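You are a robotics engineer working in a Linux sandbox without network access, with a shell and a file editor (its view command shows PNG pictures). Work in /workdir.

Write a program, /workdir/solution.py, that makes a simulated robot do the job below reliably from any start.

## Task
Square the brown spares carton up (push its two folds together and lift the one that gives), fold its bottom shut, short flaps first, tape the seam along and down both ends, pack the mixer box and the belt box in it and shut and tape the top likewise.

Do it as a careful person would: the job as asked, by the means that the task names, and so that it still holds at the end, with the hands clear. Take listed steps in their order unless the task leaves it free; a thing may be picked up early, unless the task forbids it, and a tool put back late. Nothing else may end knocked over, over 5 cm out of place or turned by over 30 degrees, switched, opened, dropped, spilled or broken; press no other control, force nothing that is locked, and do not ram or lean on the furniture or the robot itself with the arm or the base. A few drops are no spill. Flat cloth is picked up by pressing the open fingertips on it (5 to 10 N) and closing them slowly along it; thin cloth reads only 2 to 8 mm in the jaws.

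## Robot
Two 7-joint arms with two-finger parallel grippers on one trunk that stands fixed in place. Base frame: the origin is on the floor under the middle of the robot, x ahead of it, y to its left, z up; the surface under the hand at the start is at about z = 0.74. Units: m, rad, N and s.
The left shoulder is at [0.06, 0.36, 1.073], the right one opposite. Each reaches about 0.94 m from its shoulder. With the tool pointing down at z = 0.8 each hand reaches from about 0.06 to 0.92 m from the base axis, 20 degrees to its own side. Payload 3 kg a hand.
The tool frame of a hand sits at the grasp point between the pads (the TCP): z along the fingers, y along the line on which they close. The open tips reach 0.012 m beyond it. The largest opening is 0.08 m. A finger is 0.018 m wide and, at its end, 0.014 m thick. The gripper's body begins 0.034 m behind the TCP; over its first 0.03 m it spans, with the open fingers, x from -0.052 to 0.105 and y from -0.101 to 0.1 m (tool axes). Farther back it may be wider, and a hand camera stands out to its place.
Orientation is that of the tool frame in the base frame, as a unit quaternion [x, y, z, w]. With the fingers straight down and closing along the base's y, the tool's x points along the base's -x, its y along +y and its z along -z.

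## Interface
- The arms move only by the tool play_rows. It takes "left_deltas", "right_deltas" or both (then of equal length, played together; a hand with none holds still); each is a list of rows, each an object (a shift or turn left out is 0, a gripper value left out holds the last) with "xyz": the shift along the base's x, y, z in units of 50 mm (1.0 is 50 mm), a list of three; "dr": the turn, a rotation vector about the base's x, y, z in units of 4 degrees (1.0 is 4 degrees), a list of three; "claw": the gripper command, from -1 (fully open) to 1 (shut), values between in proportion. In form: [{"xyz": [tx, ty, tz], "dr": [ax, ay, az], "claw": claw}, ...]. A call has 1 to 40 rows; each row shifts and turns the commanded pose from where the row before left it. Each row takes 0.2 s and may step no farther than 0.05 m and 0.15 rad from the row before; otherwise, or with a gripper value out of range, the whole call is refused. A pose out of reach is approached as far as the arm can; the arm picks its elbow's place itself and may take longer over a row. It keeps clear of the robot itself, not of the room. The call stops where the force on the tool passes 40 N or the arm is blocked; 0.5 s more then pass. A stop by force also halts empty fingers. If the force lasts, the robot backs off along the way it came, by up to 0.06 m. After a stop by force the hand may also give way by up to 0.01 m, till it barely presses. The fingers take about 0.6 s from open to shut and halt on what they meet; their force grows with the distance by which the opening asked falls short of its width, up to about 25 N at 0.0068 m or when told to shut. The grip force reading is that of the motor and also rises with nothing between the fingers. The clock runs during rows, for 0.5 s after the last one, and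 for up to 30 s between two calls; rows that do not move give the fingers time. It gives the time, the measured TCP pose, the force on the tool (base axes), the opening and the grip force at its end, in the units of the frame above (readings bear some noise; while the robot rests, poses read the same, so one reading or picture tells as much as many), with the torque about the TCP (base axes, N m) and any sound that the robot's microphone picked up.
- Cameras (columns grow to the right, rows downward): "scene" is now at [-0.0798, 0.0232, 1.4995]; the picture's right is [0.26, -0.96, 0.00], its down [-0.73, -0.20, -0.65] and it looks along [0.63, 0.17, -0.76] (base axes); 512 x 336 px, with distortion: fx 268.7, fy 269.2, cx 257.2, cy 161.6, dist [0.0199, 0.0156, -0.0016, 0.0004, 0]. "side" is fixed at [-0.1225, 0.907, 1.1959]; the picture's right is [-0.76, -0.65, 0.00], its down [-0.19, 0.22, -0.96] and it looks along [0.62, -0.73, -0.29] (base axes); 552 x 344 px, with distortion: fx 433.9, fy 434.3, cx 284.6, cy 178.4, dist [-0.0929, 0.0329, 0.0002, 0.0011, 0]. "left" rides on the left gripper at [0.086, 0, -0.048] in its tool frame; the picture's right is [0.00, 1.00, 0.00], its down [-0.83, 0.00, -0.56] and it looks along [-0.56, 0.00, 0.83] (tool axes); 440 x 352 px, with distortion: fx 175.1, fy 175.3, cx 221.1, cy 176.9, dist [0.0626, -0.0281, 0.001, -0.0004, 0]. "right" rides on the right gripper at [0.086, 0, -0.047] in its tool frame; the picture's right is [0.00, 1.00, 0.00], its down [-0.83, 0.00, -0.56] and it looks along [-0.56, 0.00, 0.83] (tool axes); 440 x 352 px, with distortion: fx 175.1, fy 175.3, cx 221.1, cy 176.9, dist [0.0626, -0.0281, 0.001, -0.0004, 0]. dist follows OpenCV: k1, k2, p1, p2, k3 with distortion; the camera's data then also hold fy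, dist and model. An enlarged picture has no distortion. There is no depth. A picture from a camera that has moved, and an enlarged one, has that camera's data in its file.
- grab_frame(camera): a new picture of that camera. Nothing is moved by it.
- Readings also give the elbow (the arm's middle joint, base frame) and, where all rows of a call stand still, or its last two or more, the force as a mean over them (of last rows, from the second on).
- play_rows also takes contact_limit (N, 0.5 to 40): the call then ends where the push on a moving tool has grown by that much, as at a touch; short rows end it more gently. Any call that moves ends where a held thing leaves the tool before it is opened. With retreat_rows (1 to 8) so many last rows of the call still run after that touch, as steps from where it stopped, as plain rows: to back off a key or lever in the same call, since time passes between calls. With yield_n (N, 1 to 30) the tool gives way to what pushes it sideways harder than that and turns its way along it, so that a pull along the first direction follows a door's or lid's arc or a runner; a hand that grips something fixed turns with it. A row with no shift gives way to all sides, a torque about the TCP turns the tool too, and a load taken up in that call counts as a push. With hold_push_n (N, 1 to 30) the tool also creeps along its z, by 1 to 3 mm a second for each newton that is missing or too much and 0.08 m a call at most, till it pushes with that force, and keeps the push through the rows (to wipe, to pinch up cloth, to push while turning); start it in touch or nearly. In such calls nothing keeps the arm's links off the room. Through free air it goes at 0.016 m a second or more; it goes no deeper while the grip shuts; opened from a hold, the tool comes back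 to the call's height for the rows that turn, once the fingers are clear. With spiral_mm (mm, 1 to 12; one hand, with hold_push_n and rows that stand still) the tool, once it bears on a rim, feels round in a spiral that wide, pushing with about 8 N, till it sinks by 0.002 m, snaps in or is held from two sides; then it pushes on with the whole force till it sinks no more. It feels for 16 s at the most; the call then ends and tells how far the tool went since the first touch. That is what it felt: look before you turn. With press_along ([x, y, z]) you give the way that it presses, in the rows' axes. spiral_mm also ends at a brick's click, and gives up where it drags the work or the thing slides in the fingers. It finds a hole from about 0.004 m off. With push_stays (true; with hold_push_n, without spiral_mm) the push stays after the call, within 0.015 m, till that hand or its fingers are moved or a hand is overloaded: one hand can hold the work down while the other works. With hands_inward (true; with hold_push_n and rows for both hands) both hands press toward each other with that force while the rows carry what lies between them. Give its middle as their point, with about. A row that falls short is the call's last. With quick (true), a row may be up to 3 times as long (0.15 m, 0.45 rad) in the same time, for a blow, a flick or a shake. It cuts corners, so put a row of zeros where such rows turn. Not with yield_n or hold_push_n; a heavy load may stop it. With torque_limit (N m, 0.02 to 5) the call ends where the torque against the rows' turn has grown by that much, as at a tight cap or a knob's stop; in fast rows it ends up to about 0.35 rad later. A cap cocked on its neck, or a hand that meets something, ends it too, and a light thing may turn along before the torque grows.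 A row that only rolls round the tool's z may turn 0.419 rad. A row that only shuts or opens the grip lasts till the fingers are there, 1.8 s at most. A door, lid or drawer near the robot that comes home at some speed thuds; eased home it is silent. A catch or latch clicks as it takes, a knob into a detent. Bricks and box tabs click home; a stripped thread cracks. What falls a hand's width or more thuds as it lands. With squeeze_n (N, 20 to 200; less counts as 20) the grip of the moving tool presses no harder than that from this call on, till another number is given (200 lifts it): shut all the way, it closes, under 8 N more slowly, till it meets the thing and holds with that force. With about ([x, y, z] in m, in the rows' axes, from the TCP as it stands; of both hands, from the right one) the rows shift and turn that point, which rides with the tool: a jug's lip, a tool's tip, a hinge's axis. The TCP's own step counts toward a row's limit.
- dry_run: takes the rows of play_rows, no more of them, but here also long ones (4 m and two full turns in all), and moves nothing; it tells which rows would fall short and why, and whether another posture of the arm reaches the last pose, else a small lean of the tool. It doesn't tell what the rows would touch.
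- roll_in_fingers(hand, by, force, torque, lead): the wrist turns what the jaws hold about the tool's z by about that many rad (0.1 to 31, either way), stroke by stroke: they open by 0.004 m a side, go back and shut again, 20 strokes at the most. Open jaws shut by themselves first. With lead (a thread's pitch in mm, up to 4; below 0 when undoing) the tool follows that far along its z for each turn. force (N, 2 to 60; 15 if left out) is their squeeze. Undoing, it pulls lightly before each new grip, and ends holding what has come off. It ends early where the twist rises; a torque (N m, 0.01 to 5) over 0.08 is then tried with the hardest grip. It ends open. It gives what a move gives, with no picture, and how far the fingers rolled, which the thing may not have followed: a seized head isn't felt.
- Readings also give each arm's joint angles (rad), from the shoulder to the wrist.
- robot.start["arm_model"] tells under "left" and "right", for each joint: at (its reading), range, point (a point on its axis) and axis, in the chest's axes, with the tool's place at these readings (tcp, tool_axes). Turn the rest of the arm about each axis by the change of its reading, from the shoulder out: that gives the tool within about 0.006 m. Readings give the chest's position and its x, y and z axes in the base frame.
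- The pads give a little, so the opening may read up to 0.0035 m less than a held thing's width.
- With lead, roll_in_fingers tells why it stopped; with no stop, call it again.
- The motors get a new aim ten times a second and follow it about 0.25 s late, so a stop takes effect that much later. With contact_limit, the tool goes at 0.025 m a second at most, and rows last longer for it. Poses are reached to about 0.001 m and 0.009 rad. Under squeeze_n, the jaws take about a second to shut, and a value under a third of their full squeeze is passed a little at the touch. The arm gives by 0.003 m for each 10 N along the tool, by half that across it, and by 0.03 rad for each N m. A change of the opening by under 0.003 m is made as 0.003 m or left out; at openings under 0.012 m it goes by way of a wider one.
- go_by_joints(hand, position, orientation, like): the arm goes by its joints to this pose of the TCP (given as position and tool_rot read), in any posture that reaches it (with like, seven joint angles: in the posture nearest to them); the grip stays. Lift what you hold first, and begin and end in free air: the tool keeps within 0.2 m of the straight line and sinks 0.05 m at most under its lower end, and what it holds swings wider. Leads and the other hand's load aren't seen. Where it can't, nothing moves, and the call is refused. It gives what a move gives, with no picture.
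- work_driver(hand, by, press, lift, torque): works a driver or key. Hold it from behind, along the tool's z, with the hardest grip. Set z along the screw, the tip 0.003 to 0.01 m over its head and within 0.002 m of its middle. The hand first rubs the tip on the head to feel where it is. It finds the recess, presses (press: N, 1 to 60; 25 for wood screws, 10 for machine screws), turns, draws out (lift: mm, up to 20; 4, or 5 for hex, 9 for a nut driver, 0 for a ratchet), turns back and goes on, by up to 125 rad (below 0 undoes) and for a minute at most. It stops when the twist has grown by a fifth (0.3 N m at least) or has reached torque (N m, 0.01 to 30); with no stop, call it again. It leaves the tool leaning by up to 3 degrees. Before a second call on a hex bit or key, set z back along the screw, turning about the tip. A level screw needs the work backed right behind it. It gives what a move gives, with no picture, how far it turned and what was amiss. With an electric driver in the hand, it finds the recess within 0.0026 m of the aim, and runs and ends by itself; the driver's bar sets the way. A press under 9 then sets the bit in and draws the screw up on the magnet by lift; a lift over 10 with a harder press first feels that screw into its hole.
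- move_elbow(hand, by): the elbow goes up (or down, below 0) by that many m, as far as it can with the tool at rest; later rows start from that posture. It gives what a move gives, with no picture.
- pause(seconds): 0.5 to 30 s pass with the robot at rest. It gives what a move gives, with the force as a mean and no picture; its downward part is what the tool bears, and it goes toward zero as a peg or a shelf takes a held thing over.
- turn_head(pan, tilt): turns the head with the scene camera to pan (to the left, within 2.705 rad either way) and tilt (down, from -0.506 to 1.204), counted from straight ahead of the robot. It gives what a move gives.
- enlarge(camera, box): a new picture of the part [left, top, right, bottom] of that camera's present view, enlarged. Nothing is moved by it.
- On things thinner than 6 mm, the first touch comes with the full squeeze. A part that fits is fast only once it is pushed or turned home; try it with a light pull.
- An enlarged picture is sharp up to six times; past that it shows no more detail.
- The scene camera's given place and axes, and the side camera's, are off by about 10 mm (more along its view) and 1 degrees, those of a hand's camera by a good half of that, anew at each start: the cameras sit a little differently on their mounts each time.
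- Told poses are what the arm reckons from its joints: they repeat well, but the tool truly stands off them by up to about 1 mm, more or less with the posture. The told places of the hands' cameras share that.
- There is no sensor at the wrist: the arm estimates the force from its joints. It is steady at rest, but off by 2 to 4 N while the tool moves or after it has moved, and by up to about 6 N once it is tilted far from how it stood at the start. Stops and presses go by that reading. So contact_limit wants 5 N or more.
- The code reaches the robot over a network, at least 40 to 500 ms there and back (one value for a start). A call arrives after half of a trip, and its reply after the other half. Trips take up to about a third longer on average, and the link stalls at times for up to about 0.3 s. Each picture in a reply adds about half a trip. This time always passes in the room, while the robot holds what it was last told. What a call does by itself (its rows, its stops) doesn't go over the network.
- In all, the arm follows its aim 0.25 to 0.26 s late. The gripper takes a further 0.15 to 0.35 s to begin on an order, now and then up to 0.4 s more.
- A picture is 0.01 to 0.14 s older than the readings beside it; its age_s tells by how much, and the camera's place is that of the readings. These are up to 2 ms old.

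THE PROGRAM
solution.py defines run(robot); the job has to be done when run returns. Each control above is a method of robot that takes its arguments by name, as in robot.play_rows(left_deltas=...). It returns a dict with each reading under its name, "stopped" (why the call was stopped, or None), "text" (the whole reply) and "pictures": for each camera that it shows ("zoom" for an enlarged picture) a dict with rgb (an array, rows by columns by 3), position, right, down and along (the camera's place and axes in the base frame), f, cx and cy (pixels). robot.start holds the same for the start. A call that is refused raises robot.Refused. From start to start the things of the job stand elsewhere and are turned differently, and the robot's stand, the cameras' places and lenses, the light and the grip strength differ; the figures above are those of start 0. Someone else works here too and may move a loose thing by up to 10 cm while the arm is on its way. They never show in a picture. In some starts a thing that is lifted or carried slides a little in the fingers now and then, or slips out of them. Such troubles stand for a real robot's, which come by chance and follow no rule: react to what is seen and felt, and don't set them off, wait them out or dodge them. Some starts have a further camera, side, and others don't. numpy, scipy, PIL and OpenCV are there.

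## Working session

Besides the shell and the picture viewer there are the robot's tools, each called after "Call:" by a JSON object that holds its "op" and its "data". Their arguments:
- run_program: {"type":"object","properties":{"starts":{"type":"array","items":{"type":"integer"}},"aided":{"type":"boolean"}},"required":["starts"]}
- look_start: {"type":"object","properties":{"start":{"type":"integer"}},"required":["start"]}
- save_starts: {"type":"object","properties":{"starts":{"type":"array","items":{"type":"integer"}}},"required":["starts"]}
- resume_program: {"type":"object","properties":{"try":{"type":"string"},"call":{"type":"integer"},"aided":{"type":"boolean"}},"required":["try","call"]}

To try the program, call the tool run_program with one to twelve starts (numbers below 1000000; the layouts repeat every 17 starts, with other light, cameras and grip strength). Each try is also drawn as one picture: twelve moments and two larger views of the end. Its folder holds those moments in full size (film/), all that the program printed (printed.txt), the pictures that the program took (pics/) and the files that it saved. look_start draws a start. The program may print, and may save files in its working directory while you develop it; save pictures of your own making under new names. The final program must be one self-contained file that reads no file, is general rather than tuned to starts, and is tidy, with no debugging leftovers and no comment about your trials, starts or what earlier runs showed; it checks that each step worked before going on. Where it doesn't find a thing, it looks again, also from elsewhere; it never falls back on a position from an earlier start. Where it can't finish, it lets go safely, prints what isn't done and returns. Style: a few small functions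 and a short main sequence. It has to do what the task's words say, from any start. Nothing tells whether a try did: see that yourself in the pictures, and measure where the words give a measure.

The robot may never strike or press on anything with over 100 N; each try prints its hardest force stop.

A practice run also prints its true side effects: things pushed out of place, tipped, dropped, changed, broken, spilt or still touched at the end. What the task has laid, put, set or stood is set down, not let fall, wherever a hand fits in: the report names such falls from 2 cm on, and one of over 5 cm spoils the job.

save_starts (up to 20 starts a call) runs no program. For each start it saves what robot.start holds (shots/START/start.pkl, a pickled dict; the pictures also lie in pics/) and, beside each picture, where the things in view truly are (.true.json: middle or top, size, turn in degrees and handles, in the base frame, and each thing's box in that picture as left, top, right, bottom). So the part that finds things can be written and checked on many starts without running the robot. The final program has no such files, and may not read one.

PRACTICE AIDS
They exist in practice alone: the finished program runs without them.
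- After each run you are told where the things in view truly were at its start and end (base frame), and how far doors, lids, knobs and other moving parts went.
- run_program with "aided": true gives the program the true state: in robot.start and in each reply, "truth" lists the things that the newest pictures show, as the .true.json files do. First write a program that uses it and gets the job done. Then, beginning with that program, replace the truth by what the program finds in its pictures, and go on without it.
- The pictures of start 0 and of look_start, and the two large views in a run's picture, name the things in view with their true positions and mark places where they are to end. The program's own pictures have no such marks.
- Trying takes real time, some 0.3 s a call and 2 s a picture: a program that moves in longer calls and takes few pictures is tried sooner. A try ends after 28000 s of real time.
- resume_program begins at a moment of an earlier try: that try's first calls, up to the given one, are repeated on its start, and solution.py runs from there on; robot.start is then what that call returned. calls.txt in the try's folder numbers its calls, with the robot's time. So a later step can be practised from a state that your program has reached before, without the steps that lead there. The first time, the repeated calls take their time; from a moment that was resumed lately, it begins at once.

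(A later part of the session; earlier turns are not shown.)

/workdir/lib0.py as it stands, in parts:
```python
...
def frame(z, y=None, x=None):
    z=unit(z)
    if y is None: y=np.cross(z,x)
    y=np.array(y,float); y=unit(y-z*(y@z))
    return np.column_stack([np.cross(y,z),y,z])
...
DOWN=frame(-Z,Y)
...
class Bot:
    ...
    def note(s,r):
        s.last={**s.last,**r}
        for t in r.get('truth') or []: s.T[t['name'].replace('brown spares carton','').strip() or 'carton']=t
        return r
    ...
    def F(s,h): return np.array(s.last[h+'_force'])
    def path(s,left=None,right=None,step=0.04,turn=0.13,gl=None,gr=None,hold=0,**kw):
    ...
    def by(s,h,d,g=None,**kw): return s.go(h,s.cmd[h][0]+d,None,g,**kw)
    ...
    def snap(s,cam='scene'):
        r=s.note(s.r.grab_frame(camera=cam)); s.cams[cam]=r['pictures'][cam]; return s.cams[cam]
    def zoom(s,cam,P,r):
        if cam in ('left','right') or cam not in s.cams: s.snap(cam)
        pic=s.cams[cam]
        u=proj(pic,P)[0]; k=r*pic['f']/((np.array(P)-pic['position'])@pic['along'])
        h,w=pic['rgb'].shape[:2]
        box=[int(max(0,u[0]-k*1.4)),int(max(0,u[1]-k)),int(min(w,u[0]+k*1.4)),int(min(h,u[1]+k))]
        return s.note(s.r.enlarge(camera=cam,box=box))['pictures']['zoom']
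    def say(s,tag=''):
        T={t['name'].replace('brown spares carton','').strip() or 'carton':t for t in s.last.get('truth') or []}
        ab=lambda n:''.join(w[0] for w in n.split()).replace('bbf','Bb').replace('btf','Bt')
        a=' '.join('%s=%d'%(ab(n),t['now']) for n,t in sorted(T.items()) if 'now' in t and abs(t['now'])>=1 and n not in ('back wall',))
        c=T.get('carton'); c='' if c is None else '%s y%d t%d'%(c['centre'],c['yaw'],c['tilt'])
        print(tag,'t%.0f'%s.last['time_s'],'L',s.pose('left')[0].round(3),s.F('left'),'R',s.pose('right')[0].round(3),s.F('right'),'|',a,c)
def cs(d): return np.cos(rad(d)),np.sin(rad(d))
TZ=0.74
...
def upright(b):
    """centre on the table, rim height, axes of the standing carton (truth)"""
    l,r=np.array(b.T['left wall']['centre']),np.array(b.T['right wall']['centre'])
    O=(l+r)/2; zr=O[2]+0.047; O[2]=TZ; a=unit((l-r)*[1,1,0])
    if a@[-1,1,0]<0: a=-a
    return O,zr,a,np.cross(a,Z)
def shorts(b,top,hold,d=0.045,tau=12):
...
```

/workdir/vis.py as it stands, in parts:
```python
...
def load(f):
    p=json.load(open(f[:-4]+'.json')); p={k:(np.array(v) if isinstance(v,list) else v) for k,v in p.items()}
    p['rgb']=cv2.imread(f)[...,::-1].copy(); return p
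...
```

```bash
cd /workdir; ls; cat lib0.py; cat mk.sh; ls runs
```

```text
lib0.py
mk.sh
mont.py
pics
runs
shots
solution.py
start0
vis.py
import numpy as np, cv2, json
from scipy.spatial.transform import Rotation as Rot
np.set_printoptions(precision=4,suppress=True,linewidth=200)
X,Y,Z=np.eye(3)
rad=np.radians
def unit(v):
    v=np.array(v,float); return v/np.linalg.norm(v)
def frame(z, y=None, x=None):
    z=unit(z)
    if y is None: y=np.cross(z,x)
    y=np.array(y,float); y=unit(y-z*(y@z))
    return np.column_stack([np.cross(y,z),y,z])
def rot(axis,deg): return Rot.from_rotvec(unit(axis)*rad(deg)).as_matrix()
DOWN=frame(-Z,Y)
def proj(pic,P):
    P=np.atleast_2d(P)-pic['position']
    x=P@pic['right']/(P@pic['along']); y=P@pic['down']/(P@pic['along'])
    if pic.get('dist') is not None:
        k1,k2,p1,p2,k3=pic['dist']; r2=x*x+y*y; k=1+k1*r2+k2*r2*r2+k3*r2**3
        x,y=x*k+2*p1*x*y+p2*(r2+2*x*x), y*k+p1*(r2+2*y*y)+2*p2*x*y
    return np.column_stack([pic['cx']+pic['f']*x,pic['cy']+pic.get('fy',pic['f'])*y])
def lookpose(cam, target, up=(0,0,1)):
    a=unit(np.array(target,float)-cam); r=unit(np.cross(a,up)); d=np.cross(a,r)
    C=np.column_stack([r,d,a]); Ct=np.array([[0,1,0],[-0.827,0,-0.562],[-0.562,0,0.827]]).T
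    R=Rot.from_matrix(C@Ct.T).as_matrix()
    return np.array(cam)-R@np.array([0.086,0,-0.047]),R
def claw(gap): return float(np.clip(1-gap/0.04,-1,1))
class Bot:
    def __init__(s, robot):
        s.r=robot; s.last=robot.start; s.cams=dict(robot.start.get('pictures',{})); s.T={}
        s.note(robot.start); s.sync()
    def sync(s): s.cmd={h:s.pose(h) for h in ('left','right')}
    def note(s,r):
        s.last={**s.last,**r}
        for t in r.get('truth') or []: s.T[t['name'].replace('brown spares carton','').strip() or 'carton']=t
        return r
    def pose(s,h):
        return np.array(s.last[h+'_position']), Rot.from_quat(s.last[h+'_tool_rot']).as_matrix()
    def F(s,h): return np.array(s.last[h+'_force'])
    def path(s,left=None,right=None,step=0.04,turn=0.13,gl=None,gr=None,hold=0,**kw):
        W={h:w for h,w in (('left',left),('right',right)) if w is not None}
        W={h:(w if isinstance(w,list) else [w]) for h,w in W.items()}
        n=max(len(w) for w in W.values())
        rows={h:[] for h in W}; cur={h:s.cmd[h] for h in W}
        for i in range(n):
            d={}
            for h,w in W.items():
                p,R=w[min(i,len(w)-1)]
                p=cur[h][0] if p is None else np.array(p,float); R=cur[h][1] if R is None else R
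                d[h]=(p-cur[h][0],Rot.from_matrix(R@cur[h][1].T).as_rotvec()); cur[h]=(p,R)
            k=int(max(1,*[max(np.ceil(np.linalg.norm(a)/step),np.ceil(np.linalg.norm(b)/turn)) for a,b in d.values()]))
            for h,(a,b) in d.items():
                rows[h]+=[{'xyz':(a/k/0.05).tolist(),'dr':(np.degrees(b)/k/4).tolist()} for _ in range(k)]
        for h,g in (('left',gl),('right',gr)):
            if h in rows: rows[h]+=[{'xyz':[0,0,0]} for _ in range(hold)]
            if g is not None: rows[h][0]['claw']=claw(g)
        m=len(next(iter(rows.values())))
        for i in range(0,m,40):
            s.note(s.r.play_rows(**{h+'_deltas':r[i:i+40] for h,r in rows.items()},**kw))
            if s.last['stopped']: print('STOP',s.last['stopped'][:90]); break
        s.cmd.update(cur)
        if s.last['stopped'] or 'hold_push_n' in kw or 'yield_n' in kw:
            for h in W: s.cmd[h]=s.pose(h)
        for h in W:
            e=np.linalg.norm(s.pose(h)[0]-cur[h][0]); er=np.degrees(Rot.from_matrix(s.pose(h)[1]@cur[h][1].T).magnitude())
            if (e>0.006 or er>3) and not s.last['stopped'] and 'hold_push_n' not in kw: print('OFF',h,round(e,4),round(er,1))
        if 'sound' in s.last['text'] or 'heard' in s.last['text']: print([l for l in s.last['text'].split('\n') if 'sound' in l or 'heard' in l])
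        return s.last
    def go(s,h,p=None,R=None,g=None,**kw):
        return s.path(**{h:(p,R),'g'+h[0]:g},**kw)
    def by(s,h,d,g=None,**kw): return s.go(h,s.cmd[h][0]+d,None,g,**kw)
    def grip(s,h,g,**kw):
        s.note(s.r.play_rows(**{h+'_deltas':[{'claw':claw(g)}]},**kw)); return s.last[h+'_finger_gap']
    def snap(s,cam='scene'):
        r=s.note(s.r.grab_frame(camera=cam)); s.cams[cam]=r['pictures'][cam]; return s.cams[cam]
    def zoom(s,cam,P,r):
        if cam in ('left','right') or cam not in s.cams: s.snap(cam)
        pic=s.cams[cam]
        u=proj(pic,P)[0]; k=r*pic['f']/((np.array(P)-pic['position'])@pic['along'])
        h,w=pic['rgb'].shape[:2]
        box=[int(max(0,u[0]-k*1.4)),int(max(0,u[1]-k)),int(min(w,u[0]+k*1.4)),int(min(h,u[1]+k))]
        return s.note(s.r.enlarge(camera=cam,box=box))['pictures']['zoom']
    def say(s,tag=''):
        T={t['name'].replace('brown spares carton','').strip() or 'carton':t for t in s.last.get('truth') or []}
        ab=lambda n:''.join(w[0] for w in n.split()).replace('bbf','Bb').replace('btf','Bt')
        a=' '.join('%s=%d'%(ab(n),t['now']) for n,t in sorted(T.items()) if 'now' in t and abs(t['now'])>=1 and n not in ('back wall',))
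        c=T.get('carton'); c='' if c is None else '%s y%d t%d'%(c['centre'],c['yaw'],c['tilt'])
        print(tag,'t%.0f'%s.last['time_s'],'L',s.pose('left')[0].round(3),s.F('left'),'R',s.pose('right')[0].round(3),s.F('right'),'|',a,c)
def cs(d): return np.cos(rad(d)),np.sin(rad(d))
TZ=0.74
def square(b,c,yaw,top=132):
    e1=np.array([*cs(yaw),0]); o=np.array([c[0],c[1],TZ])-0.11*e1
    P=lambda s,z:o+s*e1+z*Z
    RL=frame(-Z,x=-e1)
    def L(s,z=0.0135): return P(s-0.009,z),RL
    def R(a,pre=0,tilt=0,press=0):
        ca,sa=cs(a); ct,st=cs(tilt)
        zt=-ct*Z+st*e1; xt=ct*e1+st*Z
        fold=P(0.22+0.15*ca,0.003+0.15*sa)
        return fold+(0.009+0.003*min(1,a/60))*xt-0.005*zt-pre*e1-press*(ca*e1+sa*Z),frame(zt,x=xt)
    b.path(left=L(-0.012,0.1),right=(P(0.391,0.1),frame(-Z,x=e1)),gl=0.06,gr=0.06)
    b.path(left=L(-0.012,0.03),right=(P(0.391,0.03),None))
    b.path(left=[L(-0.012),L(0.012)],right=[(P(0.391,0.0135),None),(P(0.379-0.012,0.0135),None)],step=0.004,hold=2); b.say('push')
    b.path(left=[L(0.012),L(0.008),L(0.005),L(0.003),L(0.002),L(0.002)],right=[R(7,0.012),R(12,0.008),R(20,0.005),R(28,0.003,5),R(36,0.002,10),R(45,0.002,15)],step=0.005); b.say(45)
    back=lambda a:0.002-max(0,0.043-0.059/np.tan(rad(a)))
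    b.path(left=[L(back(a)) for a in (52,60,70,80,85,88)],right=[R(52,0.002,20),R(60,0.002,25),R(70,0.002,30),R(80,0.002,35),R(85,0.002,35,0.002),R(88,0.002,35,0.005)],step=0.006,hold=2); b.say(88)
    b.zoom('side',P(0.1,0.08),0.2)
    b.path(left=[L(-0.055,0.02),L(-0.065,0.06),L(-0.17,0.2)]); b.say('left away')
    b.path(right=[R(a,0.001,35,0.008) for a in (92,102,110)],step=0.008); b.say(110)
    b.path(right=[R(a,0.0,35,0.007) for a in (118,125,top)],step=0.008); b.say(top)
    b.path(right=[R(125,0,35,0.005),R(118,0,35,0.004),R(110,0,35,0.003),R(102,0,35,0.002),R(95,0,35,0),R(90,-0.005,35,-0.004),R(90,-0.02,35,-0.02),R(90,-0.03,35,-0.08)],step=0.01); b.say('done')
def overfold(b,top,hold):
    c=b.T['carton']; a0=b.T['left wall']['now']
    e1=np.array([*cs(c['yaw']),0]); o=np.array([*c['centre'][:2],TZ])-0.11*e1
    def R(a,press): 
        ca,sa=cs(a); return o+(0.2+0.15*ca)*e1+(0.018+0.15*sa)*Z-press*(ca*e1+sa*Z),frame(-Z,x=e1)
    b.path(right=(R(a0,-0.04)[0],R(a0,0)[1]),gr=0.06)
    b.path(right=[R(a0,-0.005),R(a0,0.004)]+[R(a,0.004) for a in np.linspace(a0,110,5)[1:]],step=0.008); b.say('110')
    b.path(right=[R(a,0.002) for a in np.linspace(110,top,3)[1:]],step=0.008); b.say(top)
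    if hold: b.note(b.r.pause(seconds=hold)); b.say('held')
    b.path(right=[R(a,0) for a in (120,110,100)]+[R(92,-0.003),R(92,-0.05)],step=0.01); b.say('rel')
def stand(b,O,sig):
    c=b.T['carton']; e1=np.array([*cs(c['yaw']),0]); e2=np.cross(Z,e1)
    G=np.array([*c['centre'][:2],TZ+0.1545])-0.111*e2
    R0=frame(e2,x=-e1)
    b.path(left=[(G-0.07*e2+0.1*Z,R0),(G-0.05*e2,R0),(G,R0)],gl=0.05); b.say('at flap')
    print(b.grip('left',0))
    n=np.array([*cs(sig),0]); E=O+0.0765*n+0.237*Z
    dy=sig-(c['yaw']+90); W=[(G+0.03*Z,R0)]
    for k in np.linspace(0,1,7)[1:]:
        th=98*k; ct,st=cs(min(th,90)); p=G+(E-G)*k; p[2]=TZ+0.237*st+0.155*ct+0.03
        W.append((p,rot(Z,dy*k)@rot(-e1,th)@R0))
    b.path(left=W,step=0.025,turn=0.1,hold=2); b.say('hang'); b.zoom('side',O+0.12*Z,0.22); print(b.T['carton'])
    b.path(left=(E,rot(Z,dy)@rot(-e1,90)@R0),step=0.006); b.say('down')
    b.grip('left',0.05); b.by('left',0.08*Z); b.say('free')
def upright(b):
    """centre on the table, rim height, axes of the standing carton (truth)"""
    l,r=np.array(b.T['left wall']['centre']),np.array(b.T['right wall']['centre'])
    O=(l+r)/2; zr=O[2]+0.047; O[2]=TZ; a=unit((l-r)*[1,1,0])
    if a@[-1,1,0]<0: a=-a
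    return O,zr,a,np.cross(a,Z)
def shorts(b,top,hold,d=0.045,tau=12):
    O,zr,a,n=upright(b)
    def H(sg,g,off=0,up=0):
        out=sg*a; ct,st=cs(tau); cg,sgm=cs(g)
        zt=-ct*Z-st*out; inw=-ct*out+st*Z
        along=cg*Z-sgm*out; nor=cg*out+sgm*Z
        C=O+0.11*out+(zr-TZ)*Z+d*along+(0.003+off+0.007*abs(inw@nor))*nor+up*Z
        return C-0.047*inw-0.012*zt,frame(zt,x=-n)
    def both(L,**kw): return b.path(left=[H(1,*q) for q in L],right=[H(-1,*q) for q in L],**kw)
    both([(0,0.02,0.07)],gl=0.08,gr=0.08)
    both([(0,0.02,0),(0,0)]+[(g,) for g in np.arange(15,91,15)],step=0.01); b.say(90)
    both([(g,) for g in np.linspace(90,top,4)[1:]],step=0.01); b.say(top); b.zoom('side',O+0.18*Z,0.2)
    if hold: b.note(b.r.pause(seconds=hold))
    both([(110,),(90,),(80,0.01),(80,0.01,0.1)],step=0.015); b.say('rel')
#!/bin/bash
cat /workdir/lib0.py - > /workdir/solution.py
002_start1
003_start1
004_start1
005_start1
006_start1
007_start1
008_start1
009_start1
010_start1
011_start1
012_start1
013_start1
014_start1
015_start1
016_start1
```

```bash
cd /workdir; cat vis.py; cat mont.py; tail -n 30 solution.py; cat runs/016_start1/calls.txt | tail -n 25; cat shots/1/pics/000_scene.true.json 2>/dev/null | head -c 3000; ls shots/1 shots/1/*
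```

```text
import json,cv2,numpy as np
def load(f):
    p=json.load(open(f[:-4]+'.json')); p={k:(np.array(v) if isinstance(v,list) else v) for k,v in p.items()}
    p['rgb']=cv2.imread(f)[...,::-1].copy(); return p
def ray(p,uv):
    uv=np.atleast_2d(np.array(uv,float))
    K=np.array([[p['f'],0,p['cx']],[0,p.get('fy',p['f']),p['cy']],[0,0,1]])
    n=cv2.undistortPoints(uv[:,None],K,np.array(p.get('dist',np.zeros(5)),float))[:,0]
    return p['along']+n[:,:1]*p['right']+n[:,1:]*p['down']
def hit(p,uv,n,d):
    r=ray(p,uv); n=np.array(n,float); return p['position']+r*((d-p['position']@n)/(r@n))[:,None]
def proj(pic,P):
    P=np.atleast_2d(P)-pic['position']
    x=P@pic['right']/(P@pic['along']); y=P@pic['down']/(P@pic['along'])
    if 'dist' in pic:
        k1,k2,p1,p2,k3=pic['dist']; r2=x*x+y*y; k=1+k1*r2+k2*r2*r2+k3*r2**3
        x,y=x*k+2*p1*x*y+p2*(r2+2*x*x), y*k+p1*(r2+2*y*y)+2*p2*x*y
    return np.column_stack([pic['cx']+pic['f']*x,pic['cy']+pic.get('fy',pic['f'])*y])
def ortho(p,o,ex,ey,w,h,res):
    g=np.mgrid[0:h,0:w]; P=np.array(o)+g[1][...,None]*res*np.array(ex)+g[0][...,None]*res*np.array(ey)
    uv=proj(p,P.reshape(-1,3)).reshape(h,w,2).astype(np.float32)
    return cv2.remap(p['rgb'],uv[...,0],uv[...,1],cv2.INTER_CUBIC)
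import sys,cv2,numpy as np
def mont(files,out,cols=3,w=520):
    ims=[]
    for f in files:
        im=cv2.imread(f) if isinstance(f,str) else f
        s=w/im.shape[1]; im=cv2.resize(im,None,fx=s,fy=s,interpolation=cv2.INTER_CUBIC if s>1 else cv2.INTER_AREA)
        im=cv2.resize(im,(w,im.shape[0]))
        if isinstance(f,str): cv2.putText(im,f.split('/')[-1][:-4],(3,14),0,0.5,(0,255,255),1)
        ims.append(im)
    rows=[]
    for i in range(0,len(ims),cols):
        r=ims[i:i+cols]; h=max(a.shape[0] for a in r)
        r=[np.vstack([a,np.zeros((h-a.shape[0],w,3),np.uint8)]) for a in r]+[np.zeros((h,w,3),np.uint8)]*(cols-len(r))
        rows.append(np.hstack(r))
    cv2.imwrite(out,np.vstack(rows))
if __name__=='__main__':
    mont(sys.argv[3:],'/workdir/pics/m.png',int(sys.argv[1]),int(sys.argv[2]))
    b.path(left=W,step=0.025,turn=0.1,hold=2); b.say('hang'); b.zoom('side',O+0.12*Z,0.22); print(b.T['carton'])
    b.path(left=(E,rot(Z,dy)@rot(-e1,90)@R0),step=0.006); b.say('down')
    b.grip('left',0.05); b.by('left',0.08*Z); b.say('free')
def upright(b):
    """centre on the table, rim height, axes of the standing carton (truth)"""
    l,r=np.array(b.T['left wall']['centre']),np.array(b.T['right wall']['centre'])
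    O=(l+r)/2; zr=O[2]+0.047; O[2]=TZ; a=unit((l-r)*[1,1,0])
    if a@[-1,1,0]<0: a=-a
    return O,zr,a,np.cross(a,Z)
def shorts(b,top,hold,d=0.045,tau=12):
    O,zr,a,n=upright(b)
    def H(sg,g,off=0,up=0):
        out=sg*a; ct,st=cs(tau); cg,sgm=cs(g)
        zt=-ct*Z-st*out; inw=-ct*out+st*Z
        along=cg*Z-sgm*out; nor=cg*out+sgm*Z
        C=O+0.11*out+(zr-TZ)*Z+d*along+(0.003+off+0.007*abs(inw@nor))*nor+up*Z
        return C-0.047*inw-0.012*zt,frame(zt,x=-n)
    def both(L,**kw): return b.path(left=[H(1,*q) for q in L],right=[H(-1,*q) for q in L],**kw)
    both([(0,0.02,0.07)],gl=0.08,gr=0.08)
    both([(0,0.02,0),(0,0)]+[(g,) for g in np.arange(15,91,15)],step=0.01); b.say(90)
    both([(g,) for g in np.linspace(90,top,4)[1:]],step=0.01); b.say(top); b.zoom('side',O+0.18*Z,0.2)
    if hold: b.note(b.r.pause(seconds=hold))
    both([(110,),(90,),(80,0.01),(80,0.01,0.1)],step=0.015); b.say('rel')

def run(robot):
    b=Bot(robot)
    b.by('left',[-0.1,0.1,0.03])
    shorts(b,130,0)
    shorts(b,130,10)
    b.path(left=([0.5,0.25,1.1],DOWN),right=([0.5,-0.35,1.1],DOWN)); b.zoom('scene',[0.58,-0.06,0.9],0.2)
32 130.1 s play_rows
33 131.8 s play_rows
34 138.5 s play_rows
35 138.9 s grab_frame
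36 139.5 s enlarge
37 141.6 s play_rows
38 143.3 s play_rows
39 144.6 s play_rows
40 144.9 s enlarge
41 146.9 s play_rows
42 150.4 s play_rows
43 155.7 s play_rows
44 157.2 s play_rows
45 157.6 s grab_frame
46 158.2 s enlarge
47 161.4 s play_rows
48 162.7 s play_rows
49 168.0 s play_rows
50 169.5 s play_rows
51 170.0 s enlarge
52 181.0 s pause
53 184.2 s play_rows
54 187.2 s play_rows
55 187.6 s grab_frame
56 188.1 s enlarge
{"time_s": 0.0, "things": [{"name": "brown spares carton", "centre": [0.585, -0.035, 0.742], "size": [0.22, 0.101, 0.004], "yaw": -90.0, "tilt": 0, "foot_top_z": [0.74, 0.743]}, {"name": "mixer box", "centre": [0.559, 0.243, 0.759], "size": [0.13, 0.05, 0.038], "yaw": 63.0, "tilt": 0, "foot_top_z": [0.74, 0.778], "box": [199, 160, 227, 181]}, {"name": "brown spares carton inside", "top": [0.54, -0.035, 0.818], "size": [0.208, 0.138], "yaw": -90.0}, {"name": "belt box", "centre": [0.736, 0.246, 0.757], "size": [0.1, 0.054, 0.034], "yaw": 80.0, "tilt": 0, "foot_top_z": [0.74, 0.774], "box": [207, 140, 227, 153]}, {"name": "brown spares carton back wall", "centre": [0.585, -0.185, 0.751], "moves": "turns", "axis": [-1.0, 0.0, 0.0], "pivot": [0.585, -0.295, 0.749], "now": 178.0, "shut_open": [90.0, 0.0], "box": [275, 161, 322, 177]}, {"name": "brown spares carton back top flap", "centre": [0.674, -0.185, 0.751], "handles": [[0.704, -0.185, 0.751]], "moves": "turns", "axis": [0.0, 1.0, 0.0], "pivot": [0.636, -0.185, 0.751], "now": 0.0, "shut_open": [90.0, 0.0], "box": [275, 151, 318, 162]}, {"name": "brown spares carton right wall", "centre": [0.585, -0.22, 0.744], "moves": "turns", "axis": [-1.0, 0.0, 0.0], "pivot": [0.585, -0.145, 0.743], "now": 2.0, "shut_open": [90.0, 0.0]}, {"name": "brown spares carton right top flap", "centre": [0.67, -0.22, 0.744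], "handles": [[0.7, -0.22, 0.744]], "moves": "turns", "axis": [0.0, -1.0, 0.03], "pivot": [0.632, -0.22, 0.744], "now": -0.0, "shut_open": [90.0, 0.0]}, {"name": "brown spares carton back bottom flap", "centre": [0.496, -0.185, 0.751], "handles": [[0.466, -0.221, 0.751]], "moves": "turns", "axis": [0.0, -1.0, 0.0], "pivot": [0.534, -0.185, 0.751], "now": 0.0, "shut_open": [90.0, 0.0], "box": [277, 176, 324, 191]}, {"name": "brown spares carton front top flap", "centre": [0.674, -0.035, 0.742], "handles": [[0.704, -0.035, 0.742]], "moves": "turns", "axis": [0.0, -1.0, 0.0], "pivot": [0.636, -0.035, 0.742], "now": 0.0, "shut_open": [90.0, 0.0]}, {"name": "brown spares carton left wall", "centre": [0.585, 0.0, 0.748], "moves": "turns", "axis": [-1.0, 0.0, 0.0], "pivot": [0.585, -0.075, 0.749], "now": 2.0, "shut_open": [90.0, 0.0], "box": [246, 162, 276, 176]}, {"name": "brown spares carton right bottom flap", "centre": [0.5, -0.22, 0.744], "handles": [[0.47, -0.196, 0.744]], "moves": "turns", "axis": [0.0, 1.0, -0.03], "pivot": [0.538, -0.22, 0.744], "now": -0.0, "shut_open": [90.0, 0.0]}, {"name": "brown spares carton left top flap", "centre": [0.67, 0.0, 0.748], "handles": [[0.7, 0.0, 0.748]], "moves": "turns", "axis": [0.0, 1.0, -0.03], "pivot": [0.632, 0.0, 0.748], "now": 0.0, "shut_open": [90.0, 0.0], "box": [247, 152, 275, 162]}, {"name": "brown spares carton front bottom flap", "centre": [0.496, -0.035, 0.742], "handles": [[0.466, 0.0, 0.742]], "moves": "turns", "axis": [0.0, 1.0, 0.0], "pivot": [0.534, -0.035, 0.742], "now": 0.0, "shut_open": [90.0, 0.0], "box": [246, 177, 292, 191]}, {"name": "bshots/1/start.pkl

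shots/1:
pics
start.pkl

shots/1/pics:
000_left.json
000_left.png
000_left.true.json
000_right.json
000_right.png
000_right.true.json
000_scene.json
000_scene.png
000_scene.true.json
000_side.json
000_side.png
000_side.true.json
```

View /workdir/shots/1/pics/000_scene.png

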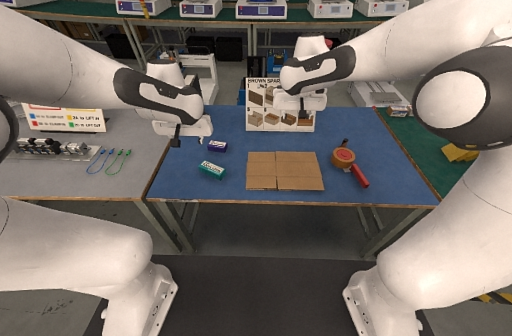

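```bash
cd /workdir; python3 -c "
import json
d=json.load(open('shots/1/pics/000_scene.true.json'))
for t in d['things']:
    if 'carton' not in t['name']: print(t)
"; ls runs/016_start1 runs/016_start1/pics; python3 mont.py 2 700 runs/016_start1/pics/*zoom.png
```

```text
{'name': 'mixer box', 'centre': [0.559, 0.243, 0.759], 'size': [0.13, 0.05, 0.038], 'yaw': 63.0, 'tilt': 0, 'foot_top_z': [0.74, 0.778], 'box': [199, 160, 227, 181]}
{'name': 'belt box', 'centre': [0.736, 0.246, 0.757], 'size': [0.1, 0.054, 0.034], 'yaw': 80.0, 'tilt': 0, 'foot_top_z': [0.74, 0.774], 'box': [207, 140, 227, 153]}
{'name': 'red tape gun', 'centre': [0.619, -0.436, 0.769], 'size': [0.307, 0.125, 0.058], 'yaw': 10.0, 'tilt': 0, 'foot_top_z': [0.74, 0.798], 'handles': [[0.53, -0.47, 0.769]], 'box': [331, 138, 370, 188]}
runs/016_start1:
calls.txt
film
film.png
pics
printed.txt
solution.py

runs/016_start1/pics:
062_zoom.json
062_zoom.png
069_side.json
069_side.png
070_zoom.json
070_zoom.png
076_zoom.json
076_zoom.png
081_scene.json
081_scene.png
082_zoom.json
082_zoom.png
```

View /workdir/pics/m.png

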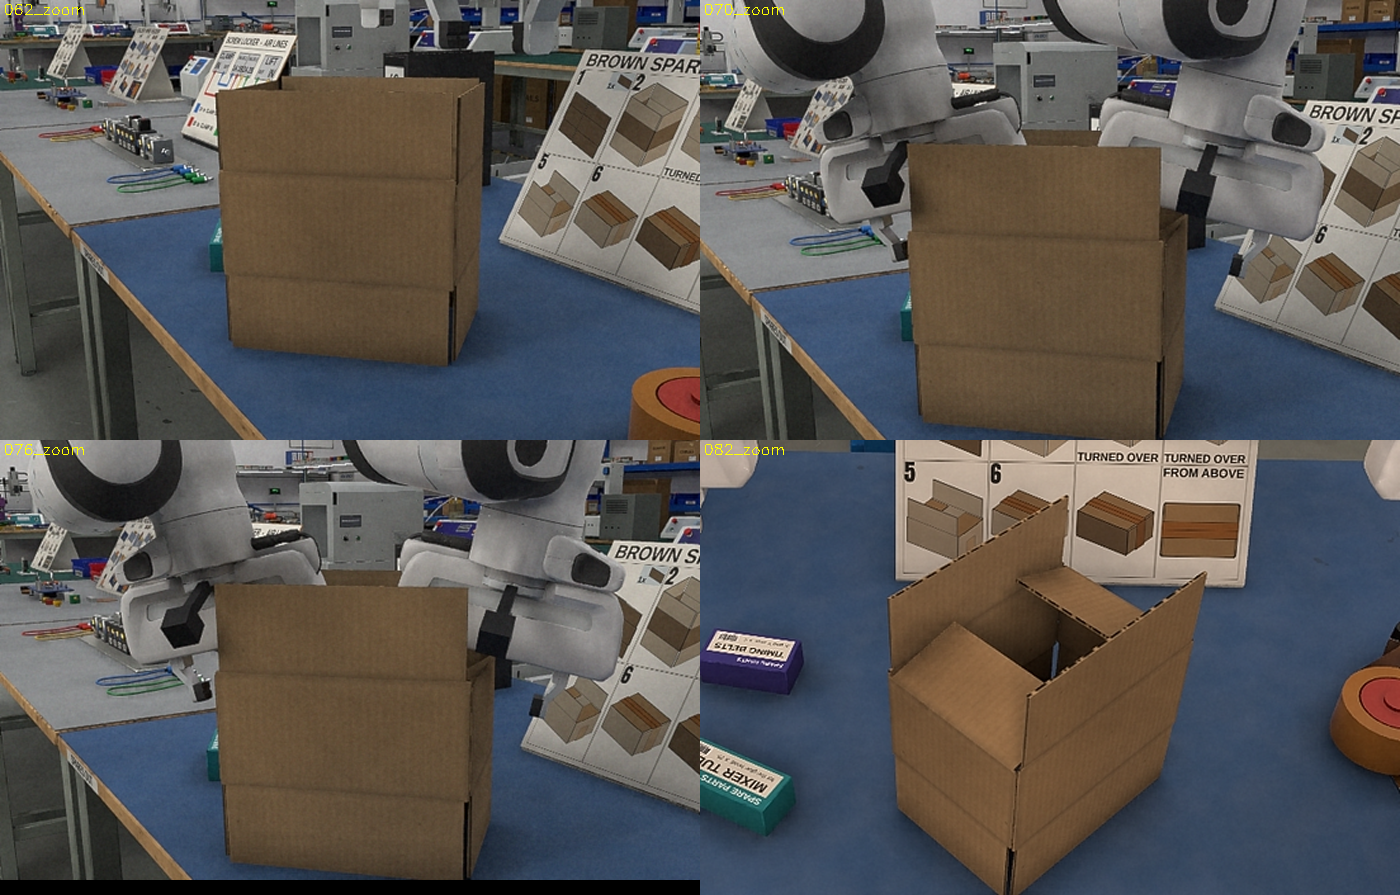

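```bash
cd /workdir; cat >> lib0.py <<'E'
def longs(b,hold,d=0.05,tau=30,top=90):
    O,zr,a,n=upright(b)
    def H(sg,g,off=0,up=0):
        out=sg*n; ct,st=cs(tau); cg,sgm=cs(g)
        zt=-ct*Z-st*out; xt=ct*out-st*Z
        along=cg*Z-sgm*out; nor=cg*out+sgm*Z
        C=O+0.075*out+(zr+0.004-TZ)*Z+d*along+(0.003+off+0.009*abs(xt@nor))*nor+up*Z+sg*0.02*a
        return C-0.012*zt,frame(zt,x=xt)
    def both(L,**kw): return b.path(left=[H(1,*q) for q in L],right=[H(-1,*q) for q in L],**kw)
    both([(0,0.02,0.07)],gl=0.06,gr=0.06)
    both([(0,0.02,0),(0,0),(10,),(20,),(30,)],step=0.01,hold=2); b.say(30); b.zoom('side',O+0.18*Z,0.2)
    both([(g,) for g in (45,60)],step=0.01,hold=2); b.say(60)
    both([(g,) for g in (75,top)],step=0.01,hold=2); b.say(top); b.zoom('side',O+0.18*Z,0.2)
    if hold: b.note(b.r.pause(seconds=hold)); b.say('held')
    both([(75,),(60,),(45,),(30,0.01),(30,0.01,0.1)],step=0.015); b.say('rel')
E
./mk.sh <<'E'
def run(robot):
    b=Bot(robot); b.snap('side')
    longs(b,15)
    b.path(left=([0.5,0.25,1.1],DOWN),right=([0.5,-0.35,1.1],DOWN)); b.zoom('scene',[0.58,-0.06,0.9],0.2); b.say('end')
E
```

```text
(no output)
```

Call:
{"op": "resume_program", "data": {"try": "016_start1", "call": 55, "aided": true}}

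```text
start 1: the program ran to its end; ended at 225 s after 11 calls; force stops 4, the hardest at 55 N; side effects: none; picture: runs/017_start1/film.png
truly, at the start (base frame, m): brown spares carton middle [0.585, -0.035, 0.742], turned -90.0 degrees; mixer box middle [0.559, 0.243, 0.759], turned 63.0 degrees; brown spares carton inside top [0.54, -0.035, 0.818], turned -90.0 degrees; belt box middle [0.736, 0.246, 0.757], turned 80.0 degrees; brown spares carton back wall middle [0.585, -0.185, 0.751], turned to 178.0 degrees (shut 90.0, open 0.0); brown spares carton back top flap middle [0.674, -0.185, 0.751], turned to 0.0 degrees (shut 90.0, open 0.0); brown spares carton right wall middle [0.585, -0.22, 0.744], turned to 2.0 degrees (shut 90.0, open 0.0); brown spares carton right top flap middle [0.67, -0.22, 0.744], turned to -0.0 degrees (shut 90.0, open 0.0); brown spares carton back bottom flap middle [0.496, -0.185, 0.751], turned to 0.0 degrees (shut 90.0, open 0.0); brown spares carton front top flap middle [0.674, -0.035, 0.742], turned to 0.0 degrees (shut 90.0, open 0.0); brown spares carton left wall middle [0.585, 0.0, 0.748], turned to 2.0 degrees (shut 90.0, open 0.0); brown spares carton right bottom flap middle [0.5, -0.22, 0.744], turned to -0.0 degrees (shut 90.0, open 0.0); brown spares carton left top flap middle [0.67, 0.0, 0.748], turned to 0.0 degrees (shut 90.0, open 0.0); brown spares carton front bottom flap middle [0.496, -0.035, 0.742], turned to 0.0 degrees (shut 90.0, open 0.0); brown spares carton left bottom flap middle [0.5, 0.0, 0.748], turned to 0.0 degrees (shut 90.0, open 0.0); red tape gun middle [0.619, -0.436, 0.769], turned 10.0 degrees
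truly, at the end (base frame, m): brown spares carton middle [0.536, -0.113, 0.866], turned -36.0 degrees; mixer box middle [0.559, 0.243, 0.759], turned 63.0 degrees; brown spares carton inside top [0.581, -0.05, 0.911], turned -36.0 degrees; belt box middle [0.736, 0.246, 0.757], turned 80.0 degrees; brown spares carton front bottom flap middle [0.537, -0.112, 0.955], turned to 1.5 degrees (shut 90.0, open 0.0); brown spares carton back bottom flap middle [0.629, 0.009, 0.955], turned to 1.3 degrees (shut 90.0, open 0.0); brown spares carton left bottom flap middle [0.521, -0.009, 0.923], turned to 74.8 degrees (shut 90.0, open 0.0); brown spares carton left wall middle [0.492, 0.014, 0.866], turned to 88.1 degrees (shut 90.0, open 0.0); brown spares carton right bottom flap middle [0.645, -0.095, 0.925], turned to 72.1 degrees (shut 90.0, open 0.0); brown spares carton back wall middle [0.629, 0.01, 0.866], turned to 91.9 degrees (shut 90.0, open 0.0); red tape gun middle [0.619, -0.436, 0.769], turned 10.0 degrees; brown spares carton right wall middle [0.674, -0.117, 0.866], turned to 88.1 degrees (shut 90.0, open 0.0); brown spares carton left top flap middle [0.492, 0.014, 0.782], turned to -0.0 degrees (shut 90.0, open 0.0); brown spares carton front top flap middle [0.536, -0.113, 0.778], turned to -0.2 degrees (shut 90.0, open 0.0); brown spares carton back top flap middle [0.629, 0.009, 0.778], turned to 1.0 degrees (shut 90.0, open 0.0); brown spares carton right top flap middle [0.674, -0.117, 0.782], turned to 0.0 degrees (shut 90.0, open 0.0)
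truly, parts that move: brown spares carton back wall turns from 90 (shut) to 0 (open) degrees: 178 at the start, 89.9 to 178 on the way, 91.9 at the end; brown spares carton back top flap turns from 90 (shut) to 0 (open) degrees: 0 at the start, 0 to 2.6 on the way, 1 at the end; brown spares carton right wall turns from 90 (shut) to 0 (open) degrees: 2 at the start, 2 to 90.1 on the way, 88.1 at the end; brown spares carton right top flap turns from 90 (shut) to 0 (open) degrees: -0 at the start, -0 to -0 on the way, 0 at the end; brown spares carton back bottom flap turns from 90 (shut) to 0 (open) degrees: 0 at the start, 0 to 9.3 on the way, 1.3 at the end; brown spares carton front top flap turns from 90 (shut) to 0 (open) degrees: 0 at the start, -0.9 to 1.2 on the way, -0.2 at the end; brown spares carton left wall turns from 90 (shut) to 0 (open) degrees: 2 at the start, 2 to 90.1 on the way, 88.1 at the end; brown spares carton right bottom flap turns from 90 (shut) to 0 (open) degrees: -0 at the start, -0 to 127.9 on the way, 72.1 at the end
STOP stopped in row 15 (right hand): the force on the tool passed its limit at 47 N (the readin
30 t198 L [0.624 0.023 0.98 ] [ 2.7  1.2 -0.1] R [ 0.536 -0.125  0.976] [-1.3 -2.7  1.2] | Bb=8 Bt=2 fbf=9 lbf=75 lw=89 rbf=72 rw=89 [0.528, -0.108, 0.867] y-43 t90
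STOP stopped in row 4 (right hand): the force on the tool passed its limit at 52 N (the reading
60 t200 L [0.624 0.026 0.977] [1.7 3.9 1. ] R [ 0.538 -0.125  0.971] [-1.9 -5.   1.4] | Bb=8 Bt=2 fbf=8 lbf=75 lw=89 rbf=72 rw=89 [0.53, -0.107, 0.867] y-43 t90
STOP stopped in row 4 (right hand): the force on the tool passed its limit at 53 N (the reading
90 t201 L [0.627 0.029 0.972] [2.8 4.5 0.4] R [ 0.541 -0.124  0.962] [-3.2 -4.8  1.5] | Bb=9 Bt=2 fbf=8 lbf=74 lw=90 rbf=72 rw=90 [0.535, -0.104, 0.866] y-42 t90
held t218 L [0.627 0.028 0.972] [2.3 3.9 0.2] R [ 0.54  -0.124  0.963] [-3.7 -5.1  1.6] | Bb=9 Bt=1 fbf=8 lbf=74 lw=90 rbf=72 rw=90 [0.534, -0.105, 0.866] y-42 t90
STOP stopped in row 3 (right hand): the force on the tool passed its limit at 55 N (the reading
rel t219 L [0.628 0.031 0.968] [ 4.2  3.6 -0.9] R [ 0.542 -0.124  0.957] [-2.8 -4.3  2.2] | Bb=9 Bt=1 fbf=8 lbf=74 lw=90 rbf=72 rw=90 [0.536, -0.103, 0.866] y-42 t90
end t224 L [0.499 0.25  1.099] [ 0.2  0.7 -0.1] R [ 0.499 -0.351  1.102] [ 0.6 -0.9 -0.7] | Bb=1 Bt=1 fbf=1 lbf=74 lw=88 rbf=72 rw=88 [0.536, -0.113, 0.866] y-36 t90
```

```bash
cd /workdir; python3 - <<'E'
s=open('lib0.py').read()
old=s[s.index("    both([(g,) for g in np.linspace(90,top,4)[1:]],step=0.01); b.say(top); b.zoom('side',O+0.18*Z,0.2)\n    if hold: b.note(b.r.pause(seconds=hold))\n    both([(110,)"):s.index("def longs")]
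new="""    both([(105,),(120,)],step=0.01); b.say(120)
    for g in range(130,top+1,8):
        both([(g,)],step=0.005,hold=2); b.say(g)
        if b.last['stopped'] or np.linalg.norm(b.F('left'))>18: break
    b.zoom('side',O+0.18*Z,0.2)
    if hold: b.note(b.r.pause(seconds=hold))
    both([(130,),(110,),(90,),(80,0.01),(80,0.01,0.1)],step=0.015); b.say('rel')
"""
open('lib0.py','w').write(s.replace(old,new))
E
./mk.sh <<'E'
def run(robot):
    b=Bot(robot); b.snap('side')
    b.by('left',[-0.1,0.1,0.03])
    shorts(b,162,0,tau=8)
    b.note(b.r.pause(seconds=10)); b.say('later')
    b.path(left=([0.5,0.25,1.1],DOWN),right=([0.5,-0.35,1.1],DOWN)); b.zoom('scene',[0.58,-0.06,0.9],0.2); b.say('end')
E
```

```text
(no output)
```

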